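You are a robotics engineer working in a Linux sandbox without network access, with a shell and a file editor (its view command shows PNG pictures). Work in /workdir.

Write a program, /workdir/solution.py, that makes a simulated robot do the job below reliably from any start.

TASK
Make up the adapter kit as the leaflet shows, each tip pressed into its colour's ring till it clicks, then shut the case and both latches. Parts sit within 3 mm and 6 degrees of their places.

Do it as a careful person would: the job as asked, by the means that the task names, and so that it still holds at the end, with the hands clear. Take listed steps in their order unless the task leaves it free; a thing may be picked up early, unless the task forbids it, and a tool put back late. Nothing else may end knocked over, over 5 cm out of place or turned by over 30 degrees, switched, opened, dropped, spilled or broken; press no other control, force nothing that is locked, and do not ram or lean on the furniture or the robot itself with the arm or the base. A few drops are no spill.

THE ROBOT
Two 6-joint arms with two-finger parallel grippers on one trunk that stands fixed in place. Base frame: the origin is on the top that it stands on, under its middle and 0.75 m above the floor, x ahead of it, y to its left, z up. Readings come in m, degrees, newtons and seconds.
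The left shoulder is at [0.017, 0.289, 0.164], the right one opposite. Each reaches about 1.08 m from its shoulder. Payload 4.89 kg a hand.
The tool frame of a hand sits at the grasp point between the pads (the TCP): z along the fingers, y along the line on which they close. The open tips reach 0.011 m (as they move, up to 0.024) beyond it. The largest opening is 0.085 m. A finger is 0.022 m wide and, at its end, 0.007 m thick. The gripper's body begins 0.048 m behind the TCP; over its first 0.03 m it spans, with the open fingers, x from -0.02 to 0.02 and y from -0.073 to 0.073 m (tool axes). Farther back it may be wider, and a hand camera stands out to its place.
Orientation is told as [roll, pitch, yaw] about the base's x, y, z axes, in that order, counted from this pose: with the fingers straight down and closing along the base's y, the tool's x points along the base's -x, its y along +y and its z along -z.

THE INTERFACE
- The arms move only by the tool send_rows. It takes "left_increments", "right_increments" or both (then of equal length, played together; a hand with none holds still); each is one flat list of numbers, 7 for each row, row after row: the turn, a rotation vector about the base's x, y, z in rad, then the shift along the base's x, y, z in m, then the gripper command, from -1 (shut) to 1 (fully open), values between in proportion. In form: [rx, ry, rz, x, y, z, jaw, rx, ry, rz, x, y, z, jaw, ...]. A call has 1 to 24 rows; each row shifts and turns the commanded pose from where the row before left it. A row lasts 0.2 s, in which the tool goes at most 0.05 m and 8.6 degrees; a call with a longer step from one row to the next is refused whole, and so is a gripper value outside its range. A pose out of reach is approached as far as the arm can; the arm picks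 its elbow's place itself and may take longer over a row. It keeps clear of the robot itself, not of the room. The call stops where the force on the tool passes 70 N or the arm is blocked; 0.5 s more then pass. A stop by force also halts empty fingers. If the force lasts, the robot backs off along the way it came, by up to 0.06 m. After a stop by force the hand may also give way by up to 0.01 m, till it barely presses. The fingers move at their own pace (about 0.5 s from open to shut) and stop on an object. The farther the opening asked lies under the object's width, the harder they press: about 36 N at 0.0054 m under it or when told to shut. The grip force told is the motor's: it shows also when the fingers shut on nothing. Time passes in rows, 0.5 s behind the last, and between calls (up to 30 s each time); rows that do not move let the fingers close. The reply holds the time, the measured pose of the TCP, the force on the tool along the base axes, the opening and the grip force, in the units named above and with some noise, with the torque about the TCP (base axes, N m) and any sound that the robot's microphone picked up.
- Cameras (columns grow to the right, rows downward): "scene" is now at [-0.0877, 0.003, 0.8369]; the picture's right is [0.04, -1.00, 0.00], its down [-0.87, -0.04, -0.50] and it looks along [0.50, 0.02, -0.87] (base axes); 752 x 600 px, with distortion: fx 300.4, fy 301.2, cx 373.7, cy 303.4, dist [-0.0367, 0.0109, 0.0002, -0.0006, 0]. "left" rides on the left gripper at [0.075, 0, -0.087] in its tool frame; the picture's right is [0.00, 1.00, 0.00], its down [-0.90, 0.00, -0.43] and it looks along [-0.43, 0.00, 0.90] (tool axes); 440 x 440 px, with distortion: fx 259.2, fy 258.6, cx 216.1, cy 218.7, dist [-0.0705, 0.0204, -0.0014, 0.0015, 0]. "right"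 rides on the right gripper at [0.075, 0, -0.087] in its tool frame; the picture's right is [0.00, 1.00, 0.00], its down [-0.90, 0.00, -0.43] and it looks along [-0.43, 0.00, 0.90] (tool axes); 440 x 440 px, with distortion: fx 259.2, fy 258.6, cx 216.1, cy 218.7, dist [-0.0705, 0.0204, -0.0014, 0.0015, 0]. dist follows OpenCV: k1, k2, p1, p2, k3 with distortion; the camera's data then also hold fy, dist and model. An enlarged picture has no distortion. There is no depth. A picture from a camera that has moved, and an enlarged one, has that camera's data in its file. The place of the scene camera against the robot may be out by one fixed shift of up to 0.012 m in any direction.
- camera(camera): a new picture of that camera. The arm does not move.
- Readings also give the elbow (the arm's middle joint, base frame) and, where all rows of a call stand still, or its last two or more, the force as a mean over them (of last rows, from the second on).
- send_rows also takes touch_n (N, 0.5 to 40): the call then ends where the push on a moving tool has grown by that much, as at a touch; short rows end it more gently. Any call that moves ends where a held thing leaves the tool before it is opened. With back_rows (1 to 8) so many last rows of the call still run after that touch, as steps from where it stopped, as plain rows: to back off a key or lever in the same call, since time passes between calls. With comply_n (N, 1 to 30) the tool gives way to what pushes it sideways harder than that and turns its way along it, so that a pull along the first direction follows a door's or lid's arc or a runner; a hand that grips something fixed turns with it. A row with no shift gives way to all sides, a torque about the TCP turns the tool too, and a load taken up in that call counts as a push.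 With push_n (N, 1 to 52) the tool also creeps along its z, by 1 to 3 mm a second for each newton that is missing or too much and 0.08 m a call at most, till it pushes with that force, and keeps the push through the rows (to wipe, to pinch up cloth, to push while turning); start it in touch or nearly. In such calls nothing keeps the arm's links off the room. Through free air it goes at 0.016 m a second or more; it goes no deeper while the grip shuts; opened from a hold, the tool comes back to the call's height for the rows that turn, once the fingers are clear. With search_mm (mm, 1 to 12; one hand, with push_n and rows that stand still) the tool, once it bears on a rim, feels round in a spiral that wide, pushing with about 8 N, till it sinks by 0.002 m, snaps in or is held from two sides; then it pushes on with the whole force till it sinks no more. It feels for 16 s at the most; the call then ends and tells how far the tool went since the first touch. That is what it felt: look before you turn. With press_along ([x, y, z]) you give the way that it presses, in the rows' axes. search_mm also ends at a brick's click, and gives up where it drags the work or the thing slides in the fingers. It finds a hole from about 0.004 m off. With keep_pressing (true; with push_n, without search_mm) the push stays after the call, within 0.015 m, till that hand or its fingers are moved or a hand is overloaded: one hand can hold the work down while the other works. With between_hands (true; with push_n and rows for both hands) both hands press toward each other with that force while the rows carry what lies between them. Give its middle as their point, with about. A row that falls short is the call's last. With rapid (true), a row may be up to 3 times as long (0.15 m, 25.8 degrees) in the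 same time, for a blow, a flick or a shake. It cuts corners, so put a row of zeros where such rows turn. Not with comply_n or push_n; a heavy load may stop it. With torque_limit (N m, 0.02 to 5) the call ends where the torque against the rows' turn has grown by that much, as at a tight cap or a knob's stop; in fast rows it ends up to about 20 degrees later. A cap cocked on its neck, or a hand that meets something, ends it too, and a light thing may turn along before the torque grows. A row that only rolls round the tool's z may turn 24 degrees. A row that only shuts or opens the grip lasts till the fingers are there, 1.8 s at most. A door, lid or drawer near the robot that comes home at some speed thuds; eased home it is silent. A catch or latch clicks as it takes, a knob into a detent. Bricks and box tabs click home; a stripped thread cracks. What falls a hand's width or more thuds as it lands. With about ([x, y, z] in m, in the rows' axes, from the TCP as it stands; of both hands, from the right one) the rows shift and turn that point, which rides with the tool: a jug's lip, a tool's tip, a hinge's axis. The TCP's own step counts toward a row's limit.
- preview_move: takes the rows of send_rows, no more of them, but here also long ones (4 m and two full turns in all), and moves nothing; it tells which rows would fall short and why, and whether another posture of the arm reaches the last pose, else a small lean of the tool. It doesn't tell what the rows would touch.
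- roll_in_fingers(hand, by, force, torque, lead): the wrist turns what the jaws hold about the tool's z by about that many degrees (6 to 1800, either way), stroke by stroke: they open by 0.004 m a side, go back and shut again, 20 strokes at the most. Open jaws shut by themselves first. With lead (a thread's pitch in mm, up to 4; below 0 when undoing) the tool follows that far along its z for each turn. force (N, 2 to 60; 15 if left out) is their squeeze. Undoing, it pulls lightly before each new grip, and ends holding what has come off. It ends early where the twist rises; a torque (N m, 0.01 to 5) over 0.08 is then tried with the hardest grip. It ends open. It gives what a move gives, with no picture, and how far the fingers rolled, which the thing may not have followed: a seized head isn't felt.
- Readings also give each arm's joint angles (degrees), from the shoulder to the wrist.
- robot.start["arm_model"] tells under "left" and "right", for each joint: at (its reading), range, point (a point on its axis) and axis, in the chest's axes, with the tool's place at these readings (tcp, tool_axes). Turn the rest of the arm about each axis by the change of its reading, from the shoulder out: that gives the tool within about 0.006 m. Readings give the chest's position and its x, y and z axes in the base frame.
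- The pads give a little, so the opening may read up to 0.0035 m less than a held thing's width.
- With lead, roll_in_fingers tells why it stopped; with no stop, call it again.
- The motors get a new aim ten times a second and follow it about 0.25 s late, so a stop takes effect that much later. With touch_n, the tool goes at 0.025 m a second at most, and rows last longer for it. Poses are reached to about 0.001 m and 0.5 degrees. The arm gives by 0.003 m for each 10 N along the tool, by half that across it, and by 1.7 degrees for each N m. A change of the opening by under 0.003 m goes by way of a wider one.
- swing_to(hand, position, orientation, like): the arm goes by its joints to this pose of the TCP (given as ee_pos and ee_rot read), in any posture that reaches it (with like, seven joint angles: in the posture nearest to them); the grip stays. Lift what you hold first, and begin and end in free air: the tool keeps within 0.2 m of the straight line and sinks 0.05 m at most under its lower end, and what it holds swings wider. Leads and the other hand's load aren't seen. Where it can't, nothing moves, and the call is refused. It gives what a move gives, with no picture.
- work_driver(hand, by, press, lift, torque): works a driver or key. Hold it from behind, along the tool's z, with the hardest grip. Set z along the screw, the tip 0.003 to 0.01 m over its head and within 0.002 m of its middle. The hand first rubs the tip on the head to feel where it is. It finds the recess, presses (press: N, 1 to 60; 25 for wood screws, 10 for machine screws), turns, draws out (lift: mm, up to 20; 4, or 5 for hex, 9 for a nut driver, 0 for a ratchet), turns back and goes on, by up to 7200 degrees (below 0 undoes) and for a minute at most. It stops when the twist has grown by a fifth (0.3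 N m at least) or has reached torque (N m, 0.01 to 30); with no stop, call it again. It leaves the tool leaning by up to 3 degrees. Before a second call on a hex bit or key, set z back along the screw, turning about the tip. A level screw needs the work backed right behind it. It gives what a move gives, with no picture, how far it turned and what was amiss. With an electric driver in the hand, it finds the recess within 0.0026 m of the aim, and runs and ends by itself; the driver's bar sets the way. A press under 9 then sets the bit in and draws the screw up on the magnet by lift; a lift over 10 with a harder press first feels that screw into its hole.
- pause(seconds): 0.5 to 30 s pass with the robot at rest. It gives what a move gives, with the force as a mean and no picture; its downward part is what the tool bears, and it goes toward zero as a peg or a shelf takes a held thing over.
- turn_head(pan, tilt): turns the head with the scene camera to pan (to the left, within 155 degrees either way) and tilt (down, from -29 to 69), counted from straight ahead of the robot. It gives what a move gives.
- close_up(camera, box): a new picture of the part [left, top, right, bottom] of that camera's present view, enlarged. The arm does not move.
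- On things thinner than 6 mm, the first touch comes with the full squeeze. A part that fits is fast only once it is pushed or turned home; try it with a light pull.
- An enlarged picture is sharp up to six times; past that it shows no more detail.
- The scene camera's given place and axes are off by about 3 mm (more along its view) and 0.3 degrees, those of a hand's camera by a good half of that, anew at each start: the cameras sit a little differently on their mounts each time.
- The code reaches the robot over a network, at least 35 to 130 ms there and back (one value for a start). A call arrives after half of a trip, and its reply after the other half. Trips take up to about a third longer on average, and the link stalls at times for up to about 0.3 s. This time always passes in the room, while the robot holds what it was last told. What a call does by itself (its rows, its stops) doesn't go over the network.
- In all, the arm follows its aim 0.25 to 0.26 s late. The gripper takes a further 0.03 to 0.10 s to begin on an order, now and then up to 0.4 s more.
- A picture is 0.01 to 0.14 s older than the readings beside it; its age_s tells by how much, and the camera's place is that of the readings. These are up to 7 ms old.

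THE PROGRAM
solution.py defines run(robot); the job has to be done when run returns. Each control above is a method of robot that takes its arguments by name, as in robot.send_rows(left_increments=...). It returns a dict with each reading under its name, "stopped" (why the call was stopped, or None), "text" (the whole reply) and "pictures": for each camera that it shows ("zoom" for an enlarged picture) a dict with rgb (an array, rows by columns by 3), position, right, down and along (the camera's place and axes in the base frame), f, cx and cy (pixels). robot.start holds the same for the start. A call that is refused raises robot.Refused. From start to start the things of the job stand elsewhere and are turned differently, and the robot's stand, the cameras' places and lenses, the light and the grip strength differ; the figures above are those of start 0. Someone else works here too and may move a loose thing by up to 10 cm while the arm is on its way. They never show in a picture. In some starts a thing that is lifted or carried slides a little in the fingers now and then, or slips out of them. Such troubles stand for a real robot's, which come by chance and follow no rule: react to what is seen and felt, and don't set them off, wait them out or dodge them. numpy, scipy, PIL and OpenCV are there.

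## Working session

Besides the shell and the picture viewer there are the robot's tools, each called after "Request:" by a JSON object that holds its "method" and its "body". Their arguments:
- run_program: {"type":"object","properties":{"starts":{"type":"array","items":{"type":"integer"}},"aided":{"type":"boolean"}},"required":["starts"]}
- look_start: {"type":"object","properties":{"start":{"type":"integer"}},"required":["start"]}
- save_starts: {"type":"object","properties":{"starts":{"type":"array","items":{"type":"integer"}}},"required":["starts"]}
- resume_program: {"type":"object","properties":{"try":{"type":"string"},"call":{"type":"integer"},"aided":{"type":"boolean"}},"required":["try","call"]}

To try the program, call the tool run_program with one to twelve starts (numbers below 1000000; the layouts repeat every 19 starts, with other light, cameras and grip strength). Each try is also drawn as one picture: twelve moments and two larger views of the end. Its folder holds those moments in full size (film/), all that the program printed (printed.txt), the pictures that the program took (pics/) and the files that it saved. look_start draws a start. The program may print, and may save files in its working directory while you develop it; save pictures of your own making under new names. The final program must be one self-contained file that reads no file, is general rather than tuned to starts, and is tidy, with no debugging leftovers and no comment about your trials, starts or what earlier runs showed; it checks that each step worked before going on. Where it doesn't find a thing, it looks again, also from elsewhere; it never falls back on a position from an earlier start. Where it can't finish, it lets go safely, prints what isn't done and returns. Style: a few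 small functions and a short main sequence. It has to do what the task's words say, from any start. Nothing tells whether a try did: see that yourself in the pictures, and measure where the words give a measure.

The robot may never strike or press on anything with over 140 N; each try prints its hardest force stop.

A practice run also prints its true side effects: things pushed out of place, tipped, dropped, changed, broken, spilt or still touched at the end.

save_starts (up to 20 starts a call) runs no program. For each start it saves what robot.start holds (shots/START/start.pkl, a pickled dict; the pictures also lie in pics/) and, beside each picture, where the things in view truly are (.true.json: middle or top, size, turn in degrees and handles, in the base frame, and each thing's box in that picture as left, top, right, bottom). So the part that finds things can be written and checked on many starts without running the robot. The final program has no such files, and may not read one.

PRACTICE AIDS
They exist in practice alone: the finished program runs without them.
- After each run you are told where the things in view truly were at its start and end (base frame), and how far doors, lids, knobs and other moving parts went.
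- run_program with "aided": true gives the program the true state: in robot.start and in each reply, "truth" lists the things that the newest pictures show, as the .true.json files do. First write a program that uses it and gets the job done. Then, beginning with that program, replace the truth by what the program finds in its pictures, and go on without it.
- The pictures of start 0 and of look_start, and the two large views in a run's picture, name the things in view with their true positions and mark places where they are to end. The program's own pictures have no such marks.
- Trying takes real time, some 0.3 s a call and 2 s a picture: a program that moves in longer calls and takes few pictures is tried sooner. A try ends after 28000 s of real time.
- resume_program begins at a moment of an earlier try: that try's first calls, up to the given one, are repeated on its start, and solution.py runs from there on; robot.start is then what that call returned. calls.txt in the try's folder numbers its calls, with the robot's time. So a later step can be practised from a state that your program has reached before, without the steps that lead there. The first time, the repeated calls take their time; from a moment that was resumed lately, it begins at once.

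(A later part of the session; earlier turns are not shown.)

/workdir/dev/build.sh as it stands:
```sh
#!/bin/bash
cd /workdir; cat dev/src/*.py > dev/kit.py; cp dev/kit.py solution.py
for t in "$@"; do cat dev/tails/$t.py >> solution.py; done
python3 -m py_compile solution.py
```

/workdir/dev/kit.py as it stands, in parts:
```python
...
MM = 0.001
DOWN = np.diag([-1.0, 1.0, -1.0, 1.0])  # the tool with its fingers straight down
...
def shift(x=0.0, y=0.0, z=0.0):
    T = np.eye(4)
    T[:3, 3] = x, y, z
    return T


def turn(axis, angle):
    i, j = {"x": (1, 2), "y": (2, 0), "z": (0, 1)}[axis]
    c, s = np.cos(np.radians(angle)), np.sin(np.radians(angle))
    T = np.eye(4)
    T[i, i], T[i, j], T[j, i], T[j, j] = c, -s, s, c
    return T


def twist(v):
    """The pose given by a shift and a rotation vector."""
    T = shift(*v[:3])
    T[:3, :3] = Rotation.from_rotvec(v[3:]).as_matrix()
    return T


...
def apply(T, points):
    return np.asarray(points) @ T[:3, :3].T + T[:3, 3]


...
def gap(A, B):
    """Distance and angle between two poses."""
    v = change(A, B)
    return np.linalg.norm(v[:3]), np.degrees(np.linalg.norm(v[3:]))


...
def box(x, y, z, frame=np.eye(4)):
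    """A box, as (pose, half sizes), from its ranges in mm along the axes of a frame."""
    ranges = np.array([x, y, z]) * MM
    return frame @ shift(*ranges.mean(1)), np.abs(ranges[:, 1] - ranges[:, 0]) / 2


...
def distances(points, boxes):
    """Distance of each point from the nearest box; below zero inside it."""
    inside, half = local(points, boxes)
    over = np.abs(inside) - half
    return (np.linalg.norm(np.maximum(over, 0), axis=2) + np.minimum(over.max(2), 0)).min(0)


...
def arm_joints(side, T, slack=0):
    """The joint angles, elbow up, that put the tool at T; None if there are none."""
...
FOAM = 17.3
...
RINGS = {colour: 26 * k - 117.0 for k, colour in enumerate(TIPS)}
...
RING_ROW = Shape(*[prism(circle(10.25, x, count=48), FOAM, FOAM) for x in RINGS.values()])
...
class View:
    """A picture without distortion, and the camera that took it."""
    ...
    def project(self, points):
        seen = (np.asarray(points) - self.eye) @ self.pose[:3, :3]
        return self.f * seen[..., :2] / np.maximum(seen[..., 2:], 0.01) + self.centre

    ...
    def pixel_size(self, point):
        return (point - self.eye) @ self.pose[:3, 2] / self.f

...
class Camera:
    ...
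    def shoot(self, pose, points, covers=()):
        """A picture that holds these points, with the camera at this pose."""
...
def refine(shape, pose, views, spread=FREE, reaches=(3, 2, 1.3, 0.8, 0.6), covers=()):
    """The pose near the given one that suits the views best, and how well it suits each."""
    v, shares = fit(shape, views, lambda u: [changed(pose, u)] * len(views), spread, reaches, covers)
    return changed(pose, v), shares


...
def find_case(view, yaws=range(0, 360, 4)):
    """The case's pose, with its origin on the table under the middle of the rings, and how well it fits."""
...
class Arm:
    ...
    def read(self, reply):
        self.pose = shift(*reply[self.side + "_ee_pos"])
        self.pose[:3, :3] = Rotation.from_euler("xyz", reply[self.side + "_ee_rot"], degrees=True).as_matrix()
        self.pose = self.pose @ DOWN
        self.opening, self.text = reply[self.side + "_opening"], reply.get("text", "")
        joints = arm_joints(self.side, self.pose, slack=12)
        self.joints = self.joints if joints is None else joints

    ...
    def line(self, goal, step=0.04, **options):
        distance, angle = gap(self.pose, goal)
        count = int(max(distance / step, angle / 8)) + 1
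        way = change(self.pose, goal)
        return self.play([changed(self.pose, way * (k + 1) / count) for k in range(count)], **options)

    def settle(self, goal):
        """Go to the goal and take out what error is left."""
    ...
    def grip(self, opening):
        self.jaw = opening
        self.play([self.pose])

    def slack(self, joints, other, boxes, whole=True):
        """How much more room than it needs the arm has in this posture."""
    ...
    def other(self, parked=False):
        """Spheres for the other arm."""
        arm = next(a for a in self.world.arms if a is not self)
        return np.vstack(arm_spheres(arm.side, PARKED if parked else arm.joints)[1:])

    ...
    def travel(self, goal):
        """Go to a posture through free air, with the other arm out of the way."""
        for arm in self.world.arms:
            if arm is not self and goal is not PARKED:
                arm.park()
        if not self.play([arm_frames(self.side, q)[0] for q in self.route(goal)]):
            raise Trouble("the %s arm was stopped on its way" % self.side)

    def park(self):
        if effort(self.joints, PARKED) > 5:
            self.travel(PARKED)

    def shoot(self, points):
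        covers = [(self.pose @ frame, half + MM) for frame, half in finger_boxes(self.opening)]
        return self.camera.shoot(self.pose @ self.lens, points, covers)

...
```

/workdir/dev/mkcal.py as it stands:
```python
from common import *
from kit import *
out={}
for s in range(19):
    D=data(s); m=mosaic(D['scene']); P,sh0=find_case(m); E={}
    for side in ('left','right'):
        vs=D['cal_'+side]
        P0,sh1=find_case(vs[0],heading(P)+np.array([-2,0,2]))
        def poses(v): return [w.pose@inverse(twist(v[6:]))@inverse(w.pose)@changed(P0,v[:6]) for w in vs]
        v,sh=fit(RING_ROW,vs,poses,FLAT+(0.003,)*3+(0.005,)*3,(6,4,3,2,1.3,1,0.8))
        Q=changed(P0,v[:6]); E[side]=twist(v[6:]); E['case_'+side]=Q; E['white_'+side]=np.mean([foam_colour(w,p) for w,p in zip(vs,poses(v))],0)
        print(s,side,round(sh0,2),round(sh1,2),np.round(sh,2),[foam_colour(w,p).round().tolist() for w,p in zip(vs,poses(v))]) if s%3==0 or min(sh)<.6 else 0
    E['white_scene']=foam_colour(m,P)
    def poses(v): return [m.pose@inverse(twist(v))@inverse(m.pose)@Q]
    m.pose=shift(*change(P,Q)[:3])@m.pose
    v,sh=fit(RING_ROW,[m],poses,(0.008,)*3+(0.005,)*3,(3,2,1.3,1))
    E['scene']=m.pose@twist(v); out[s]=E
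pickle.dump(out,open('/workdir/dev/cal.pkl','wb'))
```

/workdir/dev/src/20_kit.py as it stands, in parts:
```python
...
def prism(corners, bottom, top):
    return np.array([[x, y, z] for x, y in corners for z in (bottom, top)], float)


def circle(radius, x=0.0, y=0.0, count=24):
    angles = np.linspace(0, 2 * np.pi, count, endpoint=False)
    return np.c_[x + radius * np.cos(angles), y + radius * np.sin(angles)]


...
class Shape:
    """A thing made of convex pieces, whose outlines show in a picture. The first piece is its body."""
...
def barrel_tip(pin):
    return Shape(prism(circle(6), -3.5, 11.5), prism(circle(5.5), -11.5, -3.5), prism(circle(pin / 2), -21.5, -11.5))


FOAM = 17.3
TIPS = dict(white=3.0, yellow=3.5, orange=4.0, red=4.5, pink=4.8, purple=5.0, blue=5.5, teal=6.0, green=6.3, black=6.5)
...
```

```bash
cd /workdir/dev; sed -i 's/^FOAM = 17.3/FOAM = 19.3/' src/20_kit.py
python3 - <<'E'
p='/workdir/dev/src/20_kit.py'; s=open(p).read()
s=s.replace("""    return Shape(prism(circle(6), -3.5, 11.5), prism(circle(5.5), -11.5, -3.5), prism(circle(pin / 2), -21.5, -11.5))""",
"""    body = np.vstack([prism(circle(5.65), -3.5, 10.8), prism(circle(5), 11.5, 11.5)])
    return Shape(body, prism(circle(6), -11.5, -3.5), prism(circle(pin / 2), -21.5, -11.5))""")
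open(p,'w').write(s)
E
./build.sh; time python3 mkcal.py | tail -5; time python3 evalrec.py tip | cut -c1-150 | head -50
```

```text
16 left 0.85 0.52 [0.24 0.87 0.82] [[71.0, 87.0, 99.0], [78.0, 94.0, 107.0], [74.0, 90.0, 102.0]]
17 left 0.75 0.7 [0.23 0.87 0.8 ] [[86.0, 102.0, 117.0], [87.0, 103.0, 118.0], [91.0, 108.0, 123.0]]
17 right 0.75 0.72 [0.57 0.63 0.75] [[89.0, 106.0, 122.0], [79.0, 94.0, 108.0], [74.0, 88.0, 101.0]]
18 left 0.88 0.84 [0.77 0.39 0.86] [[62.0, 77.0, 89.0], [64.0, 78.0, 91.0], [63.0, 76.0, 88.0]]
18 right 0.88 0.82 [0.85 0.83 0.83] [[60.0, 72.0, 83.0], [71.0, 85.0, 99.0], [62.0, 74.0, 86.0]]
('white', 'yellow', 'orange', 'red', 'pink', 'purple', 'blue', 'teal', 'green', 'black') 112 score [0.36 0.43 0.49] err med [ 0.2  0.  -0.1] mad [0.8 
   1 white white 0.50 [-1.  -0.5  1.4] tilt 85/90 dy 0 
   1 purple purple 0.54 [-0.7  0.1  0.8] tilt 85/90 dy 0 
   1 blue blue 0.45 [-1.3  0.7 -3.2] tilt 2/0 dy 0 
   3 white white 0.59 [-0.5  0.5  0.1] tilt 85/90 dy 0 
   4 yellow yellow 0.41 [-9.  -1.4 -0.2] tilt 87/90 dy 0 
   5 red red 0.57 [-1.5 -2.6  1.6] tilt 2/0 dy 0 
   6 white white 0.58 [ 0.  -0.  -0.1] tilt 86/90 dy 0 
   6 purple purple 0.43 [-0.8 -1.3 -0.9] tilt 82/90 dy 0 
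   7 white white 0.47 [0.2 0.8 1.3] tilt 81/90 dy 0 
   7 teal teal 0.56 [1.6 1.4 0. ] tilt 85/90 dy 0 
   8 white white 0.50 [0.3 0.1 2.4] tilt 96/90 dy 0 
   10 white white 0.50 [-0.8  0.   1.6] tilt 85/90 dy 0 
   11 blue blue 0.52 [-0.3 -0.9  0.6] tilt 85/90 dy 0 
   15 black black 0.52 [ 1.   0.7 -0.1] tilt 77/90 dy 0 
   18 pink pink 0.56 [ 1.  -0.1  1.2] tilt 86/90 dy 0 
   18 teal teal 0.62 [ 0.7 -0.1  1.1] tilt 85/90 dy 0 
real	0m41.185s
user	0m42.987s
sys	0m2.135s

real	0m20.594s
user	0m38.039s
sys	0m1.809s
```

```bash
cd /workdir/dev; cat > ba2.py <<'E'
from common import *
from kit import *
np.set_printoptions(linewidth=200,suppress=True)
D=pickle.load(open(glob.glob('/workdir/runs/018_start7/**/cal.pkl',recursive=True)[0],'rb'))
for side in ('left','right'):
    vs=[View(v['rgb'],v['pose'],v['f'],v['centre'],v['covers']) for v in D[side]]
    obs=[]
    for w in vs:
        P,sh=find_case(w,np.arange(-96,-83,2))
        P,sh=refine(RING_ROW,P,[w],(0.02,0.02,0.02,1e-4,1e-4,0.1),(3,2,1.3,1,.8))
        P,sh=refine(RING_ROW,P,[w],(0.02,0.02,0.02,0.02,0.02,0.1),(1.3,1,.8))
        o=[]
        for x in RINGS.values():
            one=Shape(prism(circle(10.25,x,count=48),FOAM,FOAM)); 
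            Q,s=refine(one,P,[w],(0.002,0.002,1e-6,1e-6,1e-6,1e-6),(1,.8,.8))
            if s[0]>0.5: o.append((x,w.project(apply(Q,[x*MM,0,FOAM*MM]))))
        obs.append(o)
    def res(v,split=False):
        out=[]
        C=shift(*v[:3])@turn('z',v[3])
        for w,o in zip(vs,obs):
            u=View(np.zeros((2,2)),w.pose@twist(v[4:10]),w.f*(1+v[10]),w.centre)
            X=apply(C,[[x*MM*(1+v[11]),0,0] for x,_ in o])
            out.append((u.project(X)-np.array([p for _,p in o]))*w.pixel_size(X.mean(0))*1000)
        return out if split else np.concatenate(out).ravel()
    for name,free in (('z fixed',[0,1,3,4,5,6,7,8,9]),('z free',range(10)),('f',[0,1,3,4,5,6,7,8,9,10]),('f+z',range(11)),('f+z+pitch',range(12))):
        v0=np.r_[0.294,0.05,0.0193,-90,np.zeros(8)]; free=list(free)
        def r(u): v=v0.copy(); v[free]=u; return res(v)
        s=least_squares(r,v0[free],x_scale=1e-3); v=v0.copy(); v[free]=s.x
        print(side,name,'rms',np.sqrt(np.mean(s.fun**2)).round(3),(v[:3]*1000).round(1),v[3].round(2),(v[4:7]*1000).round(1),np.degrees(v[7:10]).round(2),(v[10:]*100).round(2))
        if name in('z fixed','f+z+pitch'): print('   ',[x.mean(0).round(1).tolist() for x in res(v,True)])
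E
python3 ba2.py
```

```text
left z fixed rms 0.566 [294.1  49.3  19.3] -89.88 [-0.5  0.4 -0.3] [ 0.37  0.03 -0.16] [0. 0.]
    [[0.2, 0.1], [0.1, 0.2], [0.1, 0.4], [0.1, 0.5], [-0.1, 0.6], [-0.2, -1.0], [1.2, -0.1], [-1.2, 0.2], [0.2, 0.6], [-0.1, -0.8], [-0.3, -0.6]]
left z free rms 0.187 [294.2  49.3  17.3] -90.05 [-0.3 -1.   1. ] [ 0.14 -0.05  0.01] [0. 0.]
left f rms 0.529 [294.   49.3  19.3] -89.94 [-0.4 -0.6  4.6] [ 0.14 -0.01 -0.11] [-2.31  0.  ]
left f+z rms 0.182 [294.2  49.3  17.3] -90.06 [-0.2 -1.2  2.1] [ 0.1  -0.06  0.02] [-0.55  0.  ]
left f+z+pitch rms 0.182 [294.2  49.3  17.3] -90.06 [-0.2 -1.2  2.2] [ 0.1  -0.06  0.02] [-0.54 -0.04]
    [[0.2, -0.0], [0.1, 0.1], [-0.0, 0.0], [0.2, 0.1], [-0.1, 0.1], [-0.2, -0.2], [0.0, -0.2], [0.0, 0.2], [0.2, -0.2], [-0.2, -0.1], [-0.2, 0.2]]
right z fixed rms 0.28 [293.6  50.8  19.3] -90.3 [-0.1  0.8 -2.8] [ 0.27 -0.09  0.41] [0. 0.]
    [[-0.2, -0.1], [-0.0, -0.0], [0.3, 0.1], [-0.0, 0.1], [-0.0, 0.1], [-0.2, -0.0], [0.4, 0.0], [-0.5, 0.3], [0.3, 0.3], [-0.0, -0.3], [-0.1, -0.4]]
right z free rms 0.208 [293.7  50.9  18.6] -90.19 [-0.2  0.3 -2.3] [ 0.19 -0.04  0.3 ] [0. 0.]
right f rms 0.271 [293.6  50.9  19.3] -90.28 [-0.1  0.4 -1. ] [ 0.18 -0.08  0.4 ] [-0.84  0.  ]
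right f+z rms 0.208 [293.7  50.9  18.6] -90.19 [-0.2  0.2 -2. ] [ 0.17 -0.04  0.3 ] [-0.18  0.  ]
right f+z+pitch rms 0.207 [293.7  50.9  18.6] -90.19 [-0.2  0.2 -2.3] [ 0.16 -0.04  0.3 ] [-0.22  0.16]
    [[-0.2, -0.2], [-0.0, -0.1], [0.3, 0.0], [-0.0, -0.1], [0.0, -0.1], [-0.2, 0.3], [0.0, 0.0], [-0.1, 0.3], [0.3, -0.0], [-0.1, -0.0], [-0.0, -0.1]]
```

```bash
cd /workdir; cat runs/018_start7/printed.txt; echo; cat runs/018_start18/printed.txt | tail -20; tail -12 runs/018_start18/calls.txt | cut -c1-600
```

```text
left table False 24.0 24.2 0.0 -> -0.2
left foam False 42.8 24.2 0.0 -> 18.6
left EU False 31.9 24.2 0.0 -> 7.7
right table False 23.7 24.2 0.0 -> -0.5
right foam False 42.5 24.2 0.0 -> 18.3
right brick False 31.7 24.2 0.0 -> 7.5
right lead False 31.6 24.2 0.0 -> 7.4
right US False 31.8 24.2 0.0 -> 7.6
right car False 31.9 24.2 0.0 -> 7.7
right ring False 43.3 24.2 0.0 -> 19.1

Traceback (most recent call last):
  File "solution.py", line 790, in run
    a.travel(arm_joints(a.side,P)); a.line(shift(z=-0.05)@P); a.settle(shift(z=-0.05)@P)
                                                              ~~~~~~~~^^^^^^^^^^^^^^^^^^
  File "solution.py", line 676, in settle
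    raise Trouble("the %s hand does not get to its place" % self.side)
<run_path>.Trouble: the left hand does not get to its place
23 38.0 s close_up
24 41.8 s send_rows
25 41.9 s close_up
26 47.4 s send_rows
27 48.3 s send_rows
28 48.4 s close_up
29 49.9 s send_rows
30 53.4 s send_rows
31 54.5 s send_rows
32 55.3 s send_rows
33 56.2 s send_rows
34 57.1 s send_rows
```

```bash
cd /workdir/dev; cat > tails/touch.py <<'E'

import pickle, time
class W:
    def room(s,p,boxes): return np.minimum.reduce([distances(p,boxes),p[:,2],0.72-p[:,0],0.72-np.abs(p[:,1])])
    def boxes(s): return s.b
def dump(v): return dict(rgb=v.rgb.astype(np.uint8),pose=v.pose,f=v.f,centre=v.centre,covers=v.covers)
def run(robot):
    w=W(); w.b=[box((470,700),(-700,700),(0,200))]
    w.arms=[Arm(robot,s,w) for s in ('left','right')]
    T={t['name']:t for t in robot.start['truth']}
    for a in w.arms: a.park()
    c=T['kit case']; case=shift(*c['centre'][:2])@turn('z',c['yaw'])@shift(y=-0.062)
    w.b=[box((545,700),(-700,700),(0,260)),box((-146,146),(-198,0),(0,43),case@shift(0,0.1665,0.022)@turn('x',-108)),box((100,480),(-500,500),(0,40))]
    out={'case':case}
    for a in w.arms:
        vs=[]; pts=apply(case,[[x,y,0.018] for x in (-0.135,0.135) for y in (-0.02,0.02)])
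        for yaw,p,r,d in ((0,0,0,.12),(110,0,0,.12),(-110,0,0,.12),(0,0,0,.22),(0,30,0,.14),(0,0,35,.14),(0,0,-35,.14),(0,-20,0,.14),(90,35,0,.14),(-90,35,0,.14),(90,-45,0,.14),(-90,-45,0,.14)):
            q=arm_joints(a.side,shift(*pts.mean(0))@turn('z',yaw)@turn('y',p)@turn('x',r)@DOWN@shift(z=-d))
            if q is None or a.slack(q,a.other(True),w.b)<0: continue
            a.travel(q); r=robot.pause(seconds=0.5); a.read(r); v=a.shoot(pts); vs.append(dict(dump(v),side=a.side,tcp=a.pose,q=r[a.side+'_joint angles'],goal=q))
        out[a.side]=vs
        for op in (0.085,0.04,0):
            a.grip(op); out[a.side+str(op)]=dict(dump(a.shoot(apply(a.pose,[[0,s*(op/2+0.02),z] for s in(-1,1) for z in (-0.02,0.03)]))),tcp=a.pose,opening=a.opening)
        for yaw,p in ((90,0),(90,40),(90,-30),(-90,40)):
            P=case@shift(0,28*MM,0.019)@turn('z',90+yaw)@turn('y',p)@DOWN@shift(np.sign(p)*0.011,0,-0.0242)
            q=arm_joints(a.side,shift(z=0.06)@P)
            if q is None or a.slack(q,a.other(True),w.b[:2])<0: print('skip',yaw,p); continue
            a.travel(q); a.line(shift(z=0.008)@P)
            try: a.settle(shift(z=0.008)@P)
            except Trouble: print(a.text)
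            ok=a.line(shift(z=-0.005)@P,step=0.001,touch_n=2)
            print(a.side,yaw,p,ok,((a.pose[2,3]-P[2,3])*1000).round(1),apply(a.pose,[[-.011,0,.0242],[.011,0,.0242]])[:,2].round(4)); a.line(shift(z=0.06)@P)
        if a.side=='left':
            P=case@shift(-20*MM,-110*MM,0.1)@turn('z',90)@DOWN
            a.travel(arm_joints(a.side,P)); a.line(shift(z=-0.05)@P); print(a.text, gap(a.pose,shift(z=-0.05)@P)); a.line(shift(z=-0.05)@P); print(a.text, gap(a.pose,shift(z=-0.05)@P)); a.line(P)
        a.grip(0.085)
    pickle.dump(out,open('cal.pkl','wb'))
E
./build.sh touch
```

```text
(no output)
```

Request:
{"method": "run_program", "body": {"starts": [18,7,14,0], "aided": true}}

```text
start 18: the program ran to its end; ended at 242 s after 154 calls; force stops 0; side effects: none; picture: runs/019_start18/film.png
truly, at the start (base frame, m): kit case middle [0.355, 0.1, 0.011], turned -90.0 degrees; white power brick middle [0.43, 0.402, 0.019], turned -78.0 degrees; black car plug middle [0.281, 0.356, 0.016], turned -88.0 degrees; slant pin mains head middle [0.458, -0.214, 0.024], turned -90.0 degrees; round pin mains head middle [0.296, -0.195, 0.041], turned -60.0 degrees; three pin mains head middle [0.351, -0.29, 0.037], turned 80.0 degrees; yellow barrel tip middle [0.388, -0.068, 0.017], turned -46.0 degrees; orange barrel tip middle [0.311, -0.078, 0.017], turned 0.0 degrees; red barrel tip middle [0.374, -0.342, 0.017], turned 123.0 degrees; pink barrel tip middle [0.341, -0.064, 0.006], turned -3.0 degrees; purple barrel tip middle [0.227, -0.037, 0.017], turned -24.0 degrees; blue barrel tip middle [0.215, -0.227, 0.017], turned -83.0 degrees; teal barrel tip middle [0.208, -0.16, 0.006], turned 79.0 degrees; green barrel tip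 middle [0.328, -0.369, 0.017], turned 109.0 degrees; black barrel tip middle [0.2, -0.098, 0.017], turned 128.0 degrees; kit case lid middle [0.521, 0.1, 0.109], turned to 108.0 degrees (shut 0.0, open 108.0)
truly, at the end (base frame, m): kit case middle [0.355, 0.1, 0.011], turned -90.0 degrees; white power brick middle [0.43, 0.402, 0.019], turned -78.0 degrees; tied white lead middle [0.293, 0.495, 0.012], turned -6.0 degrees; black car plug middle [0.281, 0.356, 0.016], turned -88.0 degrees; round pin mains head middle [0.296, -0.195, 0.041], turned -60.0 degrees; flat pin mains head middle [0.243, -0.345, 0.018], turned -107.0 degrees; three pin mains head middle [0.351, -0.29, 0.037], turned 80.0 degrees; white barrel tip middle [0.271, -0.412, 0.006], turned 109.0 degrees; yellow barrel tip middle [0.388, -0.068, 0.017], turned -46.0 degrees; orange barrel tip middle [0.311, -0.078, 0.017], turned 0.0 degrees; red barrel tip middle [0.374, -0.342, 0.017], turned 123.0 degrees; pink barrel tip middle [0.341, -0.064, 0.006], turned -3.0 degrees; purple barrel tip middle [0.227, -0.037, 0.017], turned -24.0 degrees; blue barrel tip middle [0.215, -0.227, 0.017], turned -83.0 degrees; teal barrel tip middle [0.208, -0.16, 0.006], turned 79.0 degrees; green barrel tip middle [0.328, -0.369, 0.017], turned 109.0 degrees
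truly, parts that move: kit case lid turns from 0 (shut) to 108 (open) degrees: 108 at the start, 108 to 108 on the way, 108 at the end; right orange latch turns from 0 (shut) to 80 (open) degrees: 80 at the start, 80 to 80 on the way, 80 at the end; left orange latch turns from 0 (shut) to 80 (open) degrees: 80 at the start, 80 to 80 on the way, 80 at the end
ue: [-0.05, -0.03, 0.02]
left_opening: 0.0001
left_grasp_force: 21.1
left_joint angles: [43.3, -8.9, 0.0, 147.0, 138.0, 89.9, 43.1]
left_elbow: [0.0061, 0.4597, 0.5874]
right_ee_pos: [0.176, -0.2347, 0.6064]
right_ee_rot: [0.0, 0.1, 20.1]
right_wrist_force: [-0.2, 0.4, -0.6]
right_torque: [-0.01, 0.01, -0.01]
right_opening: 0.085
right_grasp_force: 0.1
right_joint angles: [20.1, -25.0, 0.0, 65.2, 40.1, 90.0, 0.0]
right_elbow: [-0.1114, -0.4756, 0.5473]
left joints allow a turn about the tool's z of: [210.0, -130.0]
chest position: [-0.0, -0.0001, 0.164]
chest axes: [[1.0, 0.0, 0.0], [0.0, 1.0, 0.0], [0.0, 0.0, 1.0]]
head pan, tilt: [6.8, 64.9] (np.float64(0.0008306623862918012), np.float64(0.244877664495269))
time: 117.5
left_ee_pos: [0.1828, 0.1201, 0.0504]
left_ee_rot: [-0.2, 0.0, -0.2]
left_wrist_force: [-0.4, 0.1, -0.2]
left_torque: [-0.01, -0.01, -0.02]
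left_opening: 0.0001
left_grasp_force: 21.0
left_joint angles: [43.2, -9.2, 0.0, 147.2, 138.1, 89.8, 43.0]
left_elbow: [0.0058, 0.4604, 0.5816]
right_ee_pos: [0.176, -0.2347, 0.6064]
right_ee_rot: [0.0, 0.1, 20.1]
right_wrist_force: [-0.1, -0.7, -0.5]
right_torque: [0.02, 0.0, 0.0]
right_opening: 0.085
right_grasp_force: 0.1
right_joint angles: [20.1, -25.0, 0.0, 65.2, 40.0, 90.0, 0.0]
right_elbow: [-0.1114, -0.4756, 0.5473]
left joints allow a turn about the tool's z of: [210.0, -130.0]
chest position: [-0.0, -0.0001, 0.164]
chest axes: [[1.0, 0.0, 0.0], [0.0, 1.0, 0.0], [0.0, 0.0, 1.0]]
head pan, tilt: [6.8, 64.9] (np.float64(0.000458257569495585), np.float64(0.2828426406755663))
right 90 0 False -0.3 [0.0187 0.0187]
right 90 40 False -0.4 [0.0186 0.0328]
time: 223.5
left_ee_pos: [0.1721, 0.2367, 0.608]
left_ee_rot: [-0.2, -0.2, -20.0]
left_wrist_force: [-0.1, -0.1, -0.8]
left_torque: [0.0, -0.02, 0.02]
left_opening: 0.0853
left_grasp_force: 0.1
left_joint angles: [19.7, -25.5, 0.0, 65.0, 39.7, 89.8, -0.3]
left_elbow: [-0.1142, 0.4737, 0.5462]
right_ee_pos: [0.3204, 0.0964, 0.0544]
right_ee_rot: [0.3, -30.1, 89.8]
right_wrist_force: [-0.5, 0.7, 0.1]
right_torque: [-0.02, 0.01, 0.0]
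right_opening: 0.0001
right_grasp_force: 21.6
right_joint angles: [40.1, 21.0, 0.0, 126.9, 168.1, 67.3, -45.6]
right_elbow: [0.1717, -0.3155, 0.5605]
right joints allow a turn about the tool's z of: [220.0, -130.0]
chest position: [-0.0, -0.0001, 0.164]
chest axes: [[1.0, 0.0, 0.0], [0.0, 1.0, 0.0], [0.0, 0.0, 1.0]]
head pan, tilt: [6.8, 64.9]
right 90 -30 False -0.4 [0.0297 0.0186]
right -90 40 False -0.3 [0.0187 0.033 ]

start 7: the program ran to its end; ended at 249 s after 159 calls; force stops 0; side effects: none; picture: runs/019_start7/film.png
truly, at the start (base frame, m): kit case middle [0.355, 0.05, 0.011], turned -90.0 degrees; white power brick middle [0.383, 0.342, 0.019], turned -84.0 degrees; tied white lead middle [0.315, 0.332, 0.016], turned -87.0 degrees; black car plug middle [0.463, 0.384, 0.012], turned -93.0 degrees; slant pin mains head middle [0.471, -0.345, 0.017], turned -97.0 degrees; round pin mains head middle [0.429, -0.28, 0.041], turned 138.0 degrees; flat pin mains head middle [0.205, -0.38, 0.018], turned 49.0 degrees; three pin mains head middle [0.358, -0.313, 0.037], turned 13.0 degrees; white barrel tip middle [0.216, -0.059, 0.006], turned 96.0 degrees; yellow barrel tip middle [0.273, -0.417, 0.017], turned -9.0 degrees; orange barrel tip middle [0.424, -0.399, 0.017], turned -71.0 degrees; red barrel tip middle [0.352, -0.372, 0.017], turned 38.0 degrees; pink barrel tip middle [0.454, -0.149, 0.006], turned 88.0 degrees; purple barrel tip middle [0.392, -0.383, 0.017], turned -141.0 degrees; blue barrel tip middle [0.454, -0.197, 0.017], turned 163.0 degrees; teal barrel tip middle [0.196, -0.272, 0.006], turned 90.0 degrees
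truly, at the end (base frame, m): kit case middle [0.355, 0.05, 0.011], turned -90.0 degrees; white power brick middle [0.383, 0.342, 0.019], turned -84.0 degrees; tied white lead middle [0.315, 0.332, 0.016], turned -87.0 degrees; black car plug middle [0.463, 0.384, 0.012], turned -93.0 degrees; round pin mains head middle [0.429, -0.28, 0.041], turned 138.0 degrees; flat pin mains head middle [0.205, -0.38, 0.018], turned 49.0 degrees; three pin mains head middle [0.358, -0.313, 0.037], turned 13.0 degrees; white barrel tip middle [0.216, -0.059, 0.006], turned 96.0 degrees; yellow barrel tip middle [0.273, -0.417, 0.017], turned -9.0 degrees; orange barrel tip middle [0.424, -0.399, 0.017], turned -71.0 degrees; red barrel tip middle [0.352, -0.372, 0.017], turned 38.0 degrees; pink barrel tip middle [0.454, -0.149, 0.006], turned 88.0 degrees; purple barrel tip middle [0.392, -0.383, 0.017], turned -141.0 degrees; blue barrel tip middle [0.454, -0.197, 0.017], turned 163.0 degrees; teal barrel tip middle [0.196, -0.272, 0.006], turned 90.0 degrees; green barrel tip middle [0.225, -0.116, 0.017], turned -165.0 degrees
left 90 0 False -0.6 [0.0184 0.0184]
left 90 40 False -0.3 [0.0187 0.0327]
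left 90 -30 False -0.2 [0.0298 0.0188]
left -90 40 False -0.2 [0.0188 0.033 ]
time: 124.8
left_ee_pos: [0.1831, 0.071, 0.0503]
left_ee_rot: [-0.1, 0.5, 0.0]
left_wrist_force: [1.0, 0.3, 0.2]
left_torque: [0.0, 0.04, 0.0]
left_opening: 0.0001
left_grasp_force: 23.9
left_joint angles: [49.0, -1.6, 0.0, 140.6, 138.7, 89.6, 49.0]
left_elbow: [0.044, 0.4243, 0.5913]
right_ee_pos: [0.1754, -0.2358, 0.6062]
right_ee_rot: [-0.2, 0.0, 19.9]
right_wrist_force: [0.2, 0.2, -0.9]
right_torque: [-0.03, 0.03, 0.0]
right_opening: 0.0851
right_grasp_force: 0.0
right_joint angles: [20.2, -25.2, 0.0, 65.3, 40.1, 90.2, 0.3]
right_elbow: [-0.1134, -0.472, 0.5506]
left joints allow a turn about the tool's z of: [220.0, -120.0]
chest position: [-0.0001, 0.0, 0.164]
chest axes: [[1.0, 0.0, 0.0], [0.0, 1.0, 0.0], [0.0, 0.0, 1.0]]
head pan, tilt: [-6.1, 61.7] (np.float64(0.0010488088481701524), np.float64(0.5099018891296186))
time: 125.6
left_ee_pos: [0.1831, 0.0699, 0.0498]
left_ee_rot: [-0.2, -0.1, 0.0]
left_wrist_force: [0.2, 0.5, 0.3]
left_torque: [0.0, 0.03, 0.02]
left_opening: 0.0001
left_grasp_force: 24.4
left_joint angles: [49.4, -1.4, 0.0, 140.7, 139.6, 89.9, 49.4]
left_elbow: [0.0449, 0.4249, 0.5885]
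right_ee_pos: [0.1754, -0.2359, 0.6062]
right_ee_rot: [-0.2, 0.1, 19.9]
right_wrist_force: [-0.2, 0.3, 0.5]
right_torque: [-0.04, 0.0, 0.01]
right_opening: 0.0851
right_grasp_force: 0.2
right_joint angles: [20.2, -25.2, 0.0, 65.3, 40.1, 90.2, 0.3]
right_elbow: [-0.1134, -0.472, 0.5506]
left joints allow a turn about the tool's z of: [220.0, -120.0]
chest position: [-0.0001, 0.0, 0.164]
chest axes: [[1.0, 0.0, 0.0], [0.0, 1.0, 0.0], [0.0, 0.0, 1.0]]
head pan, tilt: [-6.1, 61.7] (np.float64(0.00024494897427832483), np.float64(0.22360677504513013))
right 90 0 False -0.4 [0.0186 0.0186]
right 90 40 False -0.1 [0.0189 0.033 ]
right 90 -30 False -0.4 [0.0295 0.0186]
right -90 40 False -0.2 [0.0187 0.0328]

start 14: the program ran to its end; ended at 209 s after 140 calls; force stops 0; side effects: none; picture: runs/019_start14/film.png
truly, at the start (base frame, m): kit case middle [0.305, 0.1, 0.011], turned -90.0 degrees; white power brick middle [0.358, 0.404, 0.019], turned -89.0 degrees; tied white lead middle [0.289, 0.4, 0.016], turned -92.0 degrees; black car plug middle [0.206, 0.283, 0.012], turned -11.0 degrees; slant pin mains head middle [0.256, -0.108, 0.035], turned -131.0 degrees; round pin mains head middle [0.151, -0.329, 0.03], turned -158.0 degrees; flat pin mains head middle [0.332, -0.304, 0.034], turned -75.0 degrees; three pin mains head middle [0.409, -0.219, 0.027], turned 178.0 degrees; yellow barrel tip middle [0.195, -0.07, 0.017], turned -114.0 degrees; orange barrel tip middle [0.158, -0.254, 0.017], turned 170.0 degrees; purple barrel tip middle [0.394, -0.302, 0.017], turned 37.0 degrees; blue barrel tip middle [0.205, -0.12, 0.023], turned -90.0 degrees; teal barrel tip middle [0.154, -0.057, 0.017], turned 100.0 degrees; green barrel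 tip middle [0.158, -0.021, 0.017], turned 154.0 degrees; black barrel tip middle [0.307, -0.361, 0.017], turned 15.0 degrees; kit case lid middle [0.471, 0.1, 0.109], turned to 108.0 degrees (shut 0.0, open 108.0)
truly, at the end (base frame, m): kit case middle [0.304, 0.1, 0.011], turned -90.0 degrees; white power brick middle [0.358, 0.404, 0.019], turned -89.0 degrees; tied white lead middle [0.289, 0.4, 0.016], turned -92.0 degrees; black car plug middle [0.206, 0.283, 0.012], turned -11.0 degrees; slant pin mains head middle [0.256, -0.108, 0.035], turned -131.0 degrees; round pin mains head middle [0.151, -0.329, 0.03], turned -158.0 degrees; flat pin mains head middle [0.332, -0.304, 0.034], turned -75.0 degrees; three pin mains head middle [0.409, -0.219, 0.027], turned 178.0 degrees; white barrel tip middle [0.264, -0.331, 0.006], turned -43.0 degrees; yellow barrel tip middle [0.195, -0.07, 0.017], turned -114.0 degrees; orange barrel tip middle [0.158, -0.254, 0.017], turned 170.0 degrees; red barrel tip middle [0.217, -0.331, 0.017], turned 45.0 degrees; pink barrel tip middle [0.245, -0.411, 0.017], turned 89.0 degrees; purple barrel tip middle [0.394, -0.302, 0.017], turned 37.0 degrees; blue barrel tip middle [0.205, -0.12, 0.023], turned -90.0 degrees; teal barrel tip middle [0.154, -0.057, 0.017], turned 100.0 degrees
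truly, parts that move: kit case lid turns from 0 (shut) to 108 (open) degrees: 108 at the start, 108 to 108 on the way, 108 at the end; left orange latch turns from 0 (shut) to 80 (open) degrees: 80 at the start, 80 to 80 on the way, 80 at the end; right orange latch turns from 0 (shut) to 80 (open) degrees: 80 at the start, 80 to 80 on the way, 80 at the end
would meet the robot's body; short by 0.012 m and 0.0 degrees)
right_ee_pos: [0.1769, -0.2355, 0.6082]
right_ee_rot: [0.0, 0.0, 20.0]
right_wrist_force: [0.2, 0.7, -0.1]
right_torque: [0.0, -0.03, 0.02]
right_opening: 0.0855
right_grasp_force: 0.1
right_joint angles: [19.8, -24.9, 0.0, 64.7, 39.8, 90.0, -0.2]
right_elbow: [-0.1115, -0.4742, 0.5485]
left joints allow a turn about the tool's z of: [270.0, -70.0]
chest position: [0.0, 0.0001, 0.1641]
chest axes: [[1.0, 0.0, 0.0], [0.0, 1.0, 0.0], [0.0, 0.0, 1.0]]
head pan, tilt: [-3.7, 63.9]
left 90 40 True 19.8 [0.0388 0.0529]
left 90 -30 False -0.6 [0.0294 0.0184]
left -90 40 False -0.3 [0.0187 0.0327]
time: 103.4
left_ee_pos: [0.1335, 0.1201, 0.049]
left_ee_rot: [0.1, 0.1, 0.2]
left_wrist_force: [0.0, 0.6, 0.2]
left_torque: [0.0, 0.0, 0.01]
left_opening: 0.0
left_grasp_force: 26.5
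left_joint angles: [50.5, -11.7, 0.0, 149.2, 137.3, 89.9, 50.7]
left_elbow: [-0.0008, 0.4775, 0.5799]
right_ee_pos: [0.1769, -0.2355, 0.6082]
right_ee_rot: [0.0, 0.0, 20.0]
right_wrist_force: [-0.7, 0.4, -0.5]
right_torque: [-0.01, -0.03, -0.03]
right_opening: 0.0855
right_grasp_force: 0.1
right_joint angles: [19.9, -24.8, 0.0, 64.7, 39.9, 90.0, -0.1]
right_elbow: [-0.1115, -0.4742, 0.5485]
left joints allow a turn about the tool's z of: [220.0, -120.0]
chest position: [0.0, 0.0001, 0.1641]
chest axes: [[1.0, 0.0, 0.0], [0.0, 1.0, 0.0], [0.0, 0.0, 1.0]]
head pan, tilt: [-3.7, 63.9] (np.float64(0.0011224972160321835), np.float64(0.244877664495269))
time: 104.2
left_ee_pos: [0.1334, 0.1202, 0.05]
left_ee_rot: [0.0, 0.1, -0.3]
left_wrist_force: [0.9, -0.2, -0.4]
left_torque: [0.01, -0.01, -0.03]
left_opening: 0.0
left_grasp_force: 26.6
left_joint angles: [50.5, -11.9, 0.0, 149.1, 137.1, 89.9, 50.2]
left_elbow: [-0.0007, 0.4823, 0.5806]
right_ee_pos: [0.1768, -0.2354, 0.6082]
right_ee_rot: [0.0, 0.0, 20.0]
right_wrist_force: [0.3, -0.1, 0.4]
right_torque: [-0.03, 0.01, 0.01]
right_opening: 0.0855
right_grasp_force: 0.1
right_joint angles: [19.9, -24.8, 0.0, 64.7, 39.8, 90.0, -0.1]
right_elbow: [-0.1115, -0.4742, 0.5485]
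left joints allow a turn about the tool's z of: [220.0, -120.0]
chest position: [0.0, 0.0001, 0.1641]
chest axes: [[1.0, 0.0, 0.0], [0.0, 1.0, 0.0], [0.0, 0.0, 1.0]]
head pan, tilt: [-3.7, 63.9] (np.float64(0.0004472135954999459), np.float64(0.31622772989363523))
right 90 0 False -0.7 [0.0183 0.0183]
right 90 40 False -0.3 [0.0187 0.0328]
right 90 -30 False -0.6 [0.0294 0.0184]
right -90 40 False -0.5 [0.0185 0.0326]

start 0: the program ran to its end; ended at 210 s after 143 calls; force stops 0; side effects: none; picture: runs/019_start0/film.png
truly, at the start (base frame, m): kit case middle [0.31, 0.126, 0.011], turned -92.0 degrees; white power brick middle [0.346, 0.375, 0.019], turned -89.0 degrees; tied white lead middle [0.277, 0.371, 0.016], turned -92.0 degrees; slant pin mains head middle [0.161, 0.124, 0.019], turned 11.0 degrees; flat pin mains head middle [0.198, -0.065, 0.025], turned -91.0 degrees; three pin mains head middle [0.351, -0.313, 0.037], turned 65.0 degrees; white barrel tip middle [0.381, -0.402, 0.006], turned 62.0 degrees; yellow barrel tip middle [0.154, 0.025, 0.017], turned -30.0 degrees; red barrel tip middle [0.398, -0.195, 0.017], turned -25.0 degrees; pink barrel tip middle [0.158, -0.177, 0.017], turned -16.0 degrees; purple barrel tip middle [0.26, -0.2, 0.023], turned -90.0 degrees; blue barrel tip middle [0.398, -0.074, 0.017], turned -140.0 degrees; teal barrel tip middle [0.306, -0.325, 0.017], turned 171.0 degrees; green barrel tip middle [0.409, -0.333, 0.017], turned -110.0 degrees; black barrel tip middle [0.149, 0.056, 0.006], turned 99.0 degrees; kit case lid middle [0.476, 0.121, 0.109], turned to 108.0 degrees (shut 0.0, open 108.0)
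truly, at the end (base frame, m): kit case middle [0.31, 0.126, 0.011], turned -92.0 degrees; white power brick middle [0.346, 0.375, 0.019], turned -89.0 degrees; tied white lead middle [0.277, 0.371, 0.016], turned -92.0 degrees; black car plug middle [0.231, 0.48, 0.012], turned 11.0 degrees; slant pin mains head middle [0.161, 0.124, 0.019], turned 11.0 degrees; round pin mains head middle [0.178, -0.338, 0.033], turned -46.0 degrees; flat pin mains head middle [0.198, -0.065, 0.025], turned -91.0 degrees; three pin mains head middle [0.351, -0.313, 0.037], turned 65.0 degrees; white barrel tip middle [0.381, -0.402, 0.006], turned 62.0 degrees; yellow barrel tip middle [0.154, 0.025, 0.017], turned -30.0 degrees; orange barrel tip middle [0.184, -0.381, 0.017], turned -48.0 degrees; pink barrel tip middle [0.158, -0.177, 0.017], turned -16.0 degrees; teal barrel tip middle [0.306, -0.325, 0.017], turned 171.0 degrees; black barrel tip middle [0.149, 0.056, 0.006], turned 99.0 degrees; right orange latch middle [0.194, 0.049, 0.014], turned to 80.0 degrees (shut 0.0, open 80.0); left orange latch middle [0.198, 0.209, 0.014], turned to 80.0 degrees (shut 0.0, open 80.0)
truly, parts that move: kit case lid turns from 0 (shut) to 108 (open) degrees: 108 at the start, 108 to 108 on the way, 108 at the end; left orange latch turns from 0 (shut) to 80 (open) degrees: 80 at the start, 80 to 80 on the way, 80 at the end; right orange latch turns from 0 (shut) to 80 (open) degrees: 80 at the start, 80 to 80 on the way, 80 at the end
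rm would meet the robot's body; short by 0.015 m and 0.0 degrees)
right_ee_pos: [0.1768, -0.2352, 0.6076]
right_ee_rot: [-0.1, -0.1, 19.7]
right_wrist_force: [0.8, -0.6, 0.9]
right_torque: [-0.01, 0.0, -0.05]
right_opening: 0.0854
right_grasp_force: 0.0
right_joint angles: [20.0, -25.0, 0.0, 65.0, 40.1, 90.1, 0.3]
right_elbow: [-0.1118, -0.4743, 0.5501]
left joints allow a turn about the tool's z of: [260.0, -80.0]
chest position: [-0.0, 0.0002, 0.164]
chest axes: [[1.0, 0.0, 0.0], [0.0, 1.0, 0.0], [0.0, 0.0, 1.0]]
head pan, tilt: [2.4, 60.2]
left 90 40 True 23.2 [0.0422 0.0564]
left 90 -30 False -0.6 [0.0296 0.0185]
left -90 40 False -0.3 [0.0187 0.0327]
time: 102.9
left_ee_pos: [0.1388, 0.152, 0.05]
left_ee_rot: [-0.2, 0.2, -1.9]
left_wrist_force: [0.1, 0.1, 0.5]
left_torque: [0.01, 0.04, 0.02]
left_opening: 0.0001
left_grasp_force: 28.7
left_joint angles: [44.7, -18.5, 0.0, 153.0, 134.5, 89.7, 42.8]
left_elbow: [-0.041, 0.5077, 0.566]
right_ee_pos: [0.1767, -0.2351, 0.6076]
right_ee_rot: [-0.1, -0.1, 19.7]
right_wrist_force: [1.1, 0.0, 0.3]
right_torque: [-0.01, 0.01, 0.0]
right_opening: 0.0854
right_grasp_force: 0.1
right_joint angles: [20.1, -25.0, 0.0, 65.0, 40.1, 90.1, 0.3]
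right_elbow: [-0.1118, -0.4743, 0.5501]
left joints allow a turn about the tool's z of: [210.0, -130.0]
chest position: [-0.0, 0.0002, 0.164]
chest axes: [[1.0, 0.0, 0.0], [0.0, 1.0, 0.0], [0.0, 0.0, 1.0]]
head pan, tilt: [2.4, 60.2] (np.float64(9.866179473124052e-06), np.float64(0.30011623122818915))
time: 103.7
left_ee_pos: [0.1387, 0.1521, 0.05]
left_ee_rot: [-0.3, 0.2, -1.9]
left_wrist_force: [0.2, 0.6, 0.7]
left_torque: [-0.02, 0.0, 0.0]
left_opening: 0.0001
left_grasp_force: 28.9
left_joint angles: [44.7, -18.6, 0.0, 153.1, 134.6, 89.7, 42.8]
left_elbow: [-0.041, 0.5077, 0.566]
right_ee_pos: [0.1767, -0.2352, 0.6076]
right_ee_rot: [-0.1, -0.1, 19.7]
right_wrist_force: [-0.3, 0.0, -0.1]
right_torque: [0.01, 0.01, 0.02]
right_opening: 0.0854
right_grasp_force: 0.1
right_joint angles: [20.0, -25.0, 0.0, 65.0, 40.1, 90.1, 0.3]
right_elbow: [-0.1118, -0.4743, 0.5501]
left joints allow a turn about the tool's z of: [210.0, -130.0]
chest position: [-0.0, 0.0002, 0.164]
chest axes: [[1.0, 0.0, 0.0], [0.0, 1.0, 0.0], [0.0, 0.0, 1.0]]
head pan, tilt: [2.4, 60.2] (np.float64(0.0001501495394867742), np.float64(0.3743054840229873))
right 90 0 False -0.4 [0.0186 0.0186]
right 90 40 False -0.1 [0.0189 0.0329]
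right 90 -30 False -0.4 [0.0297 0.0186]
right -90 40 False -0.1 [0.0189 0.033 ]
```

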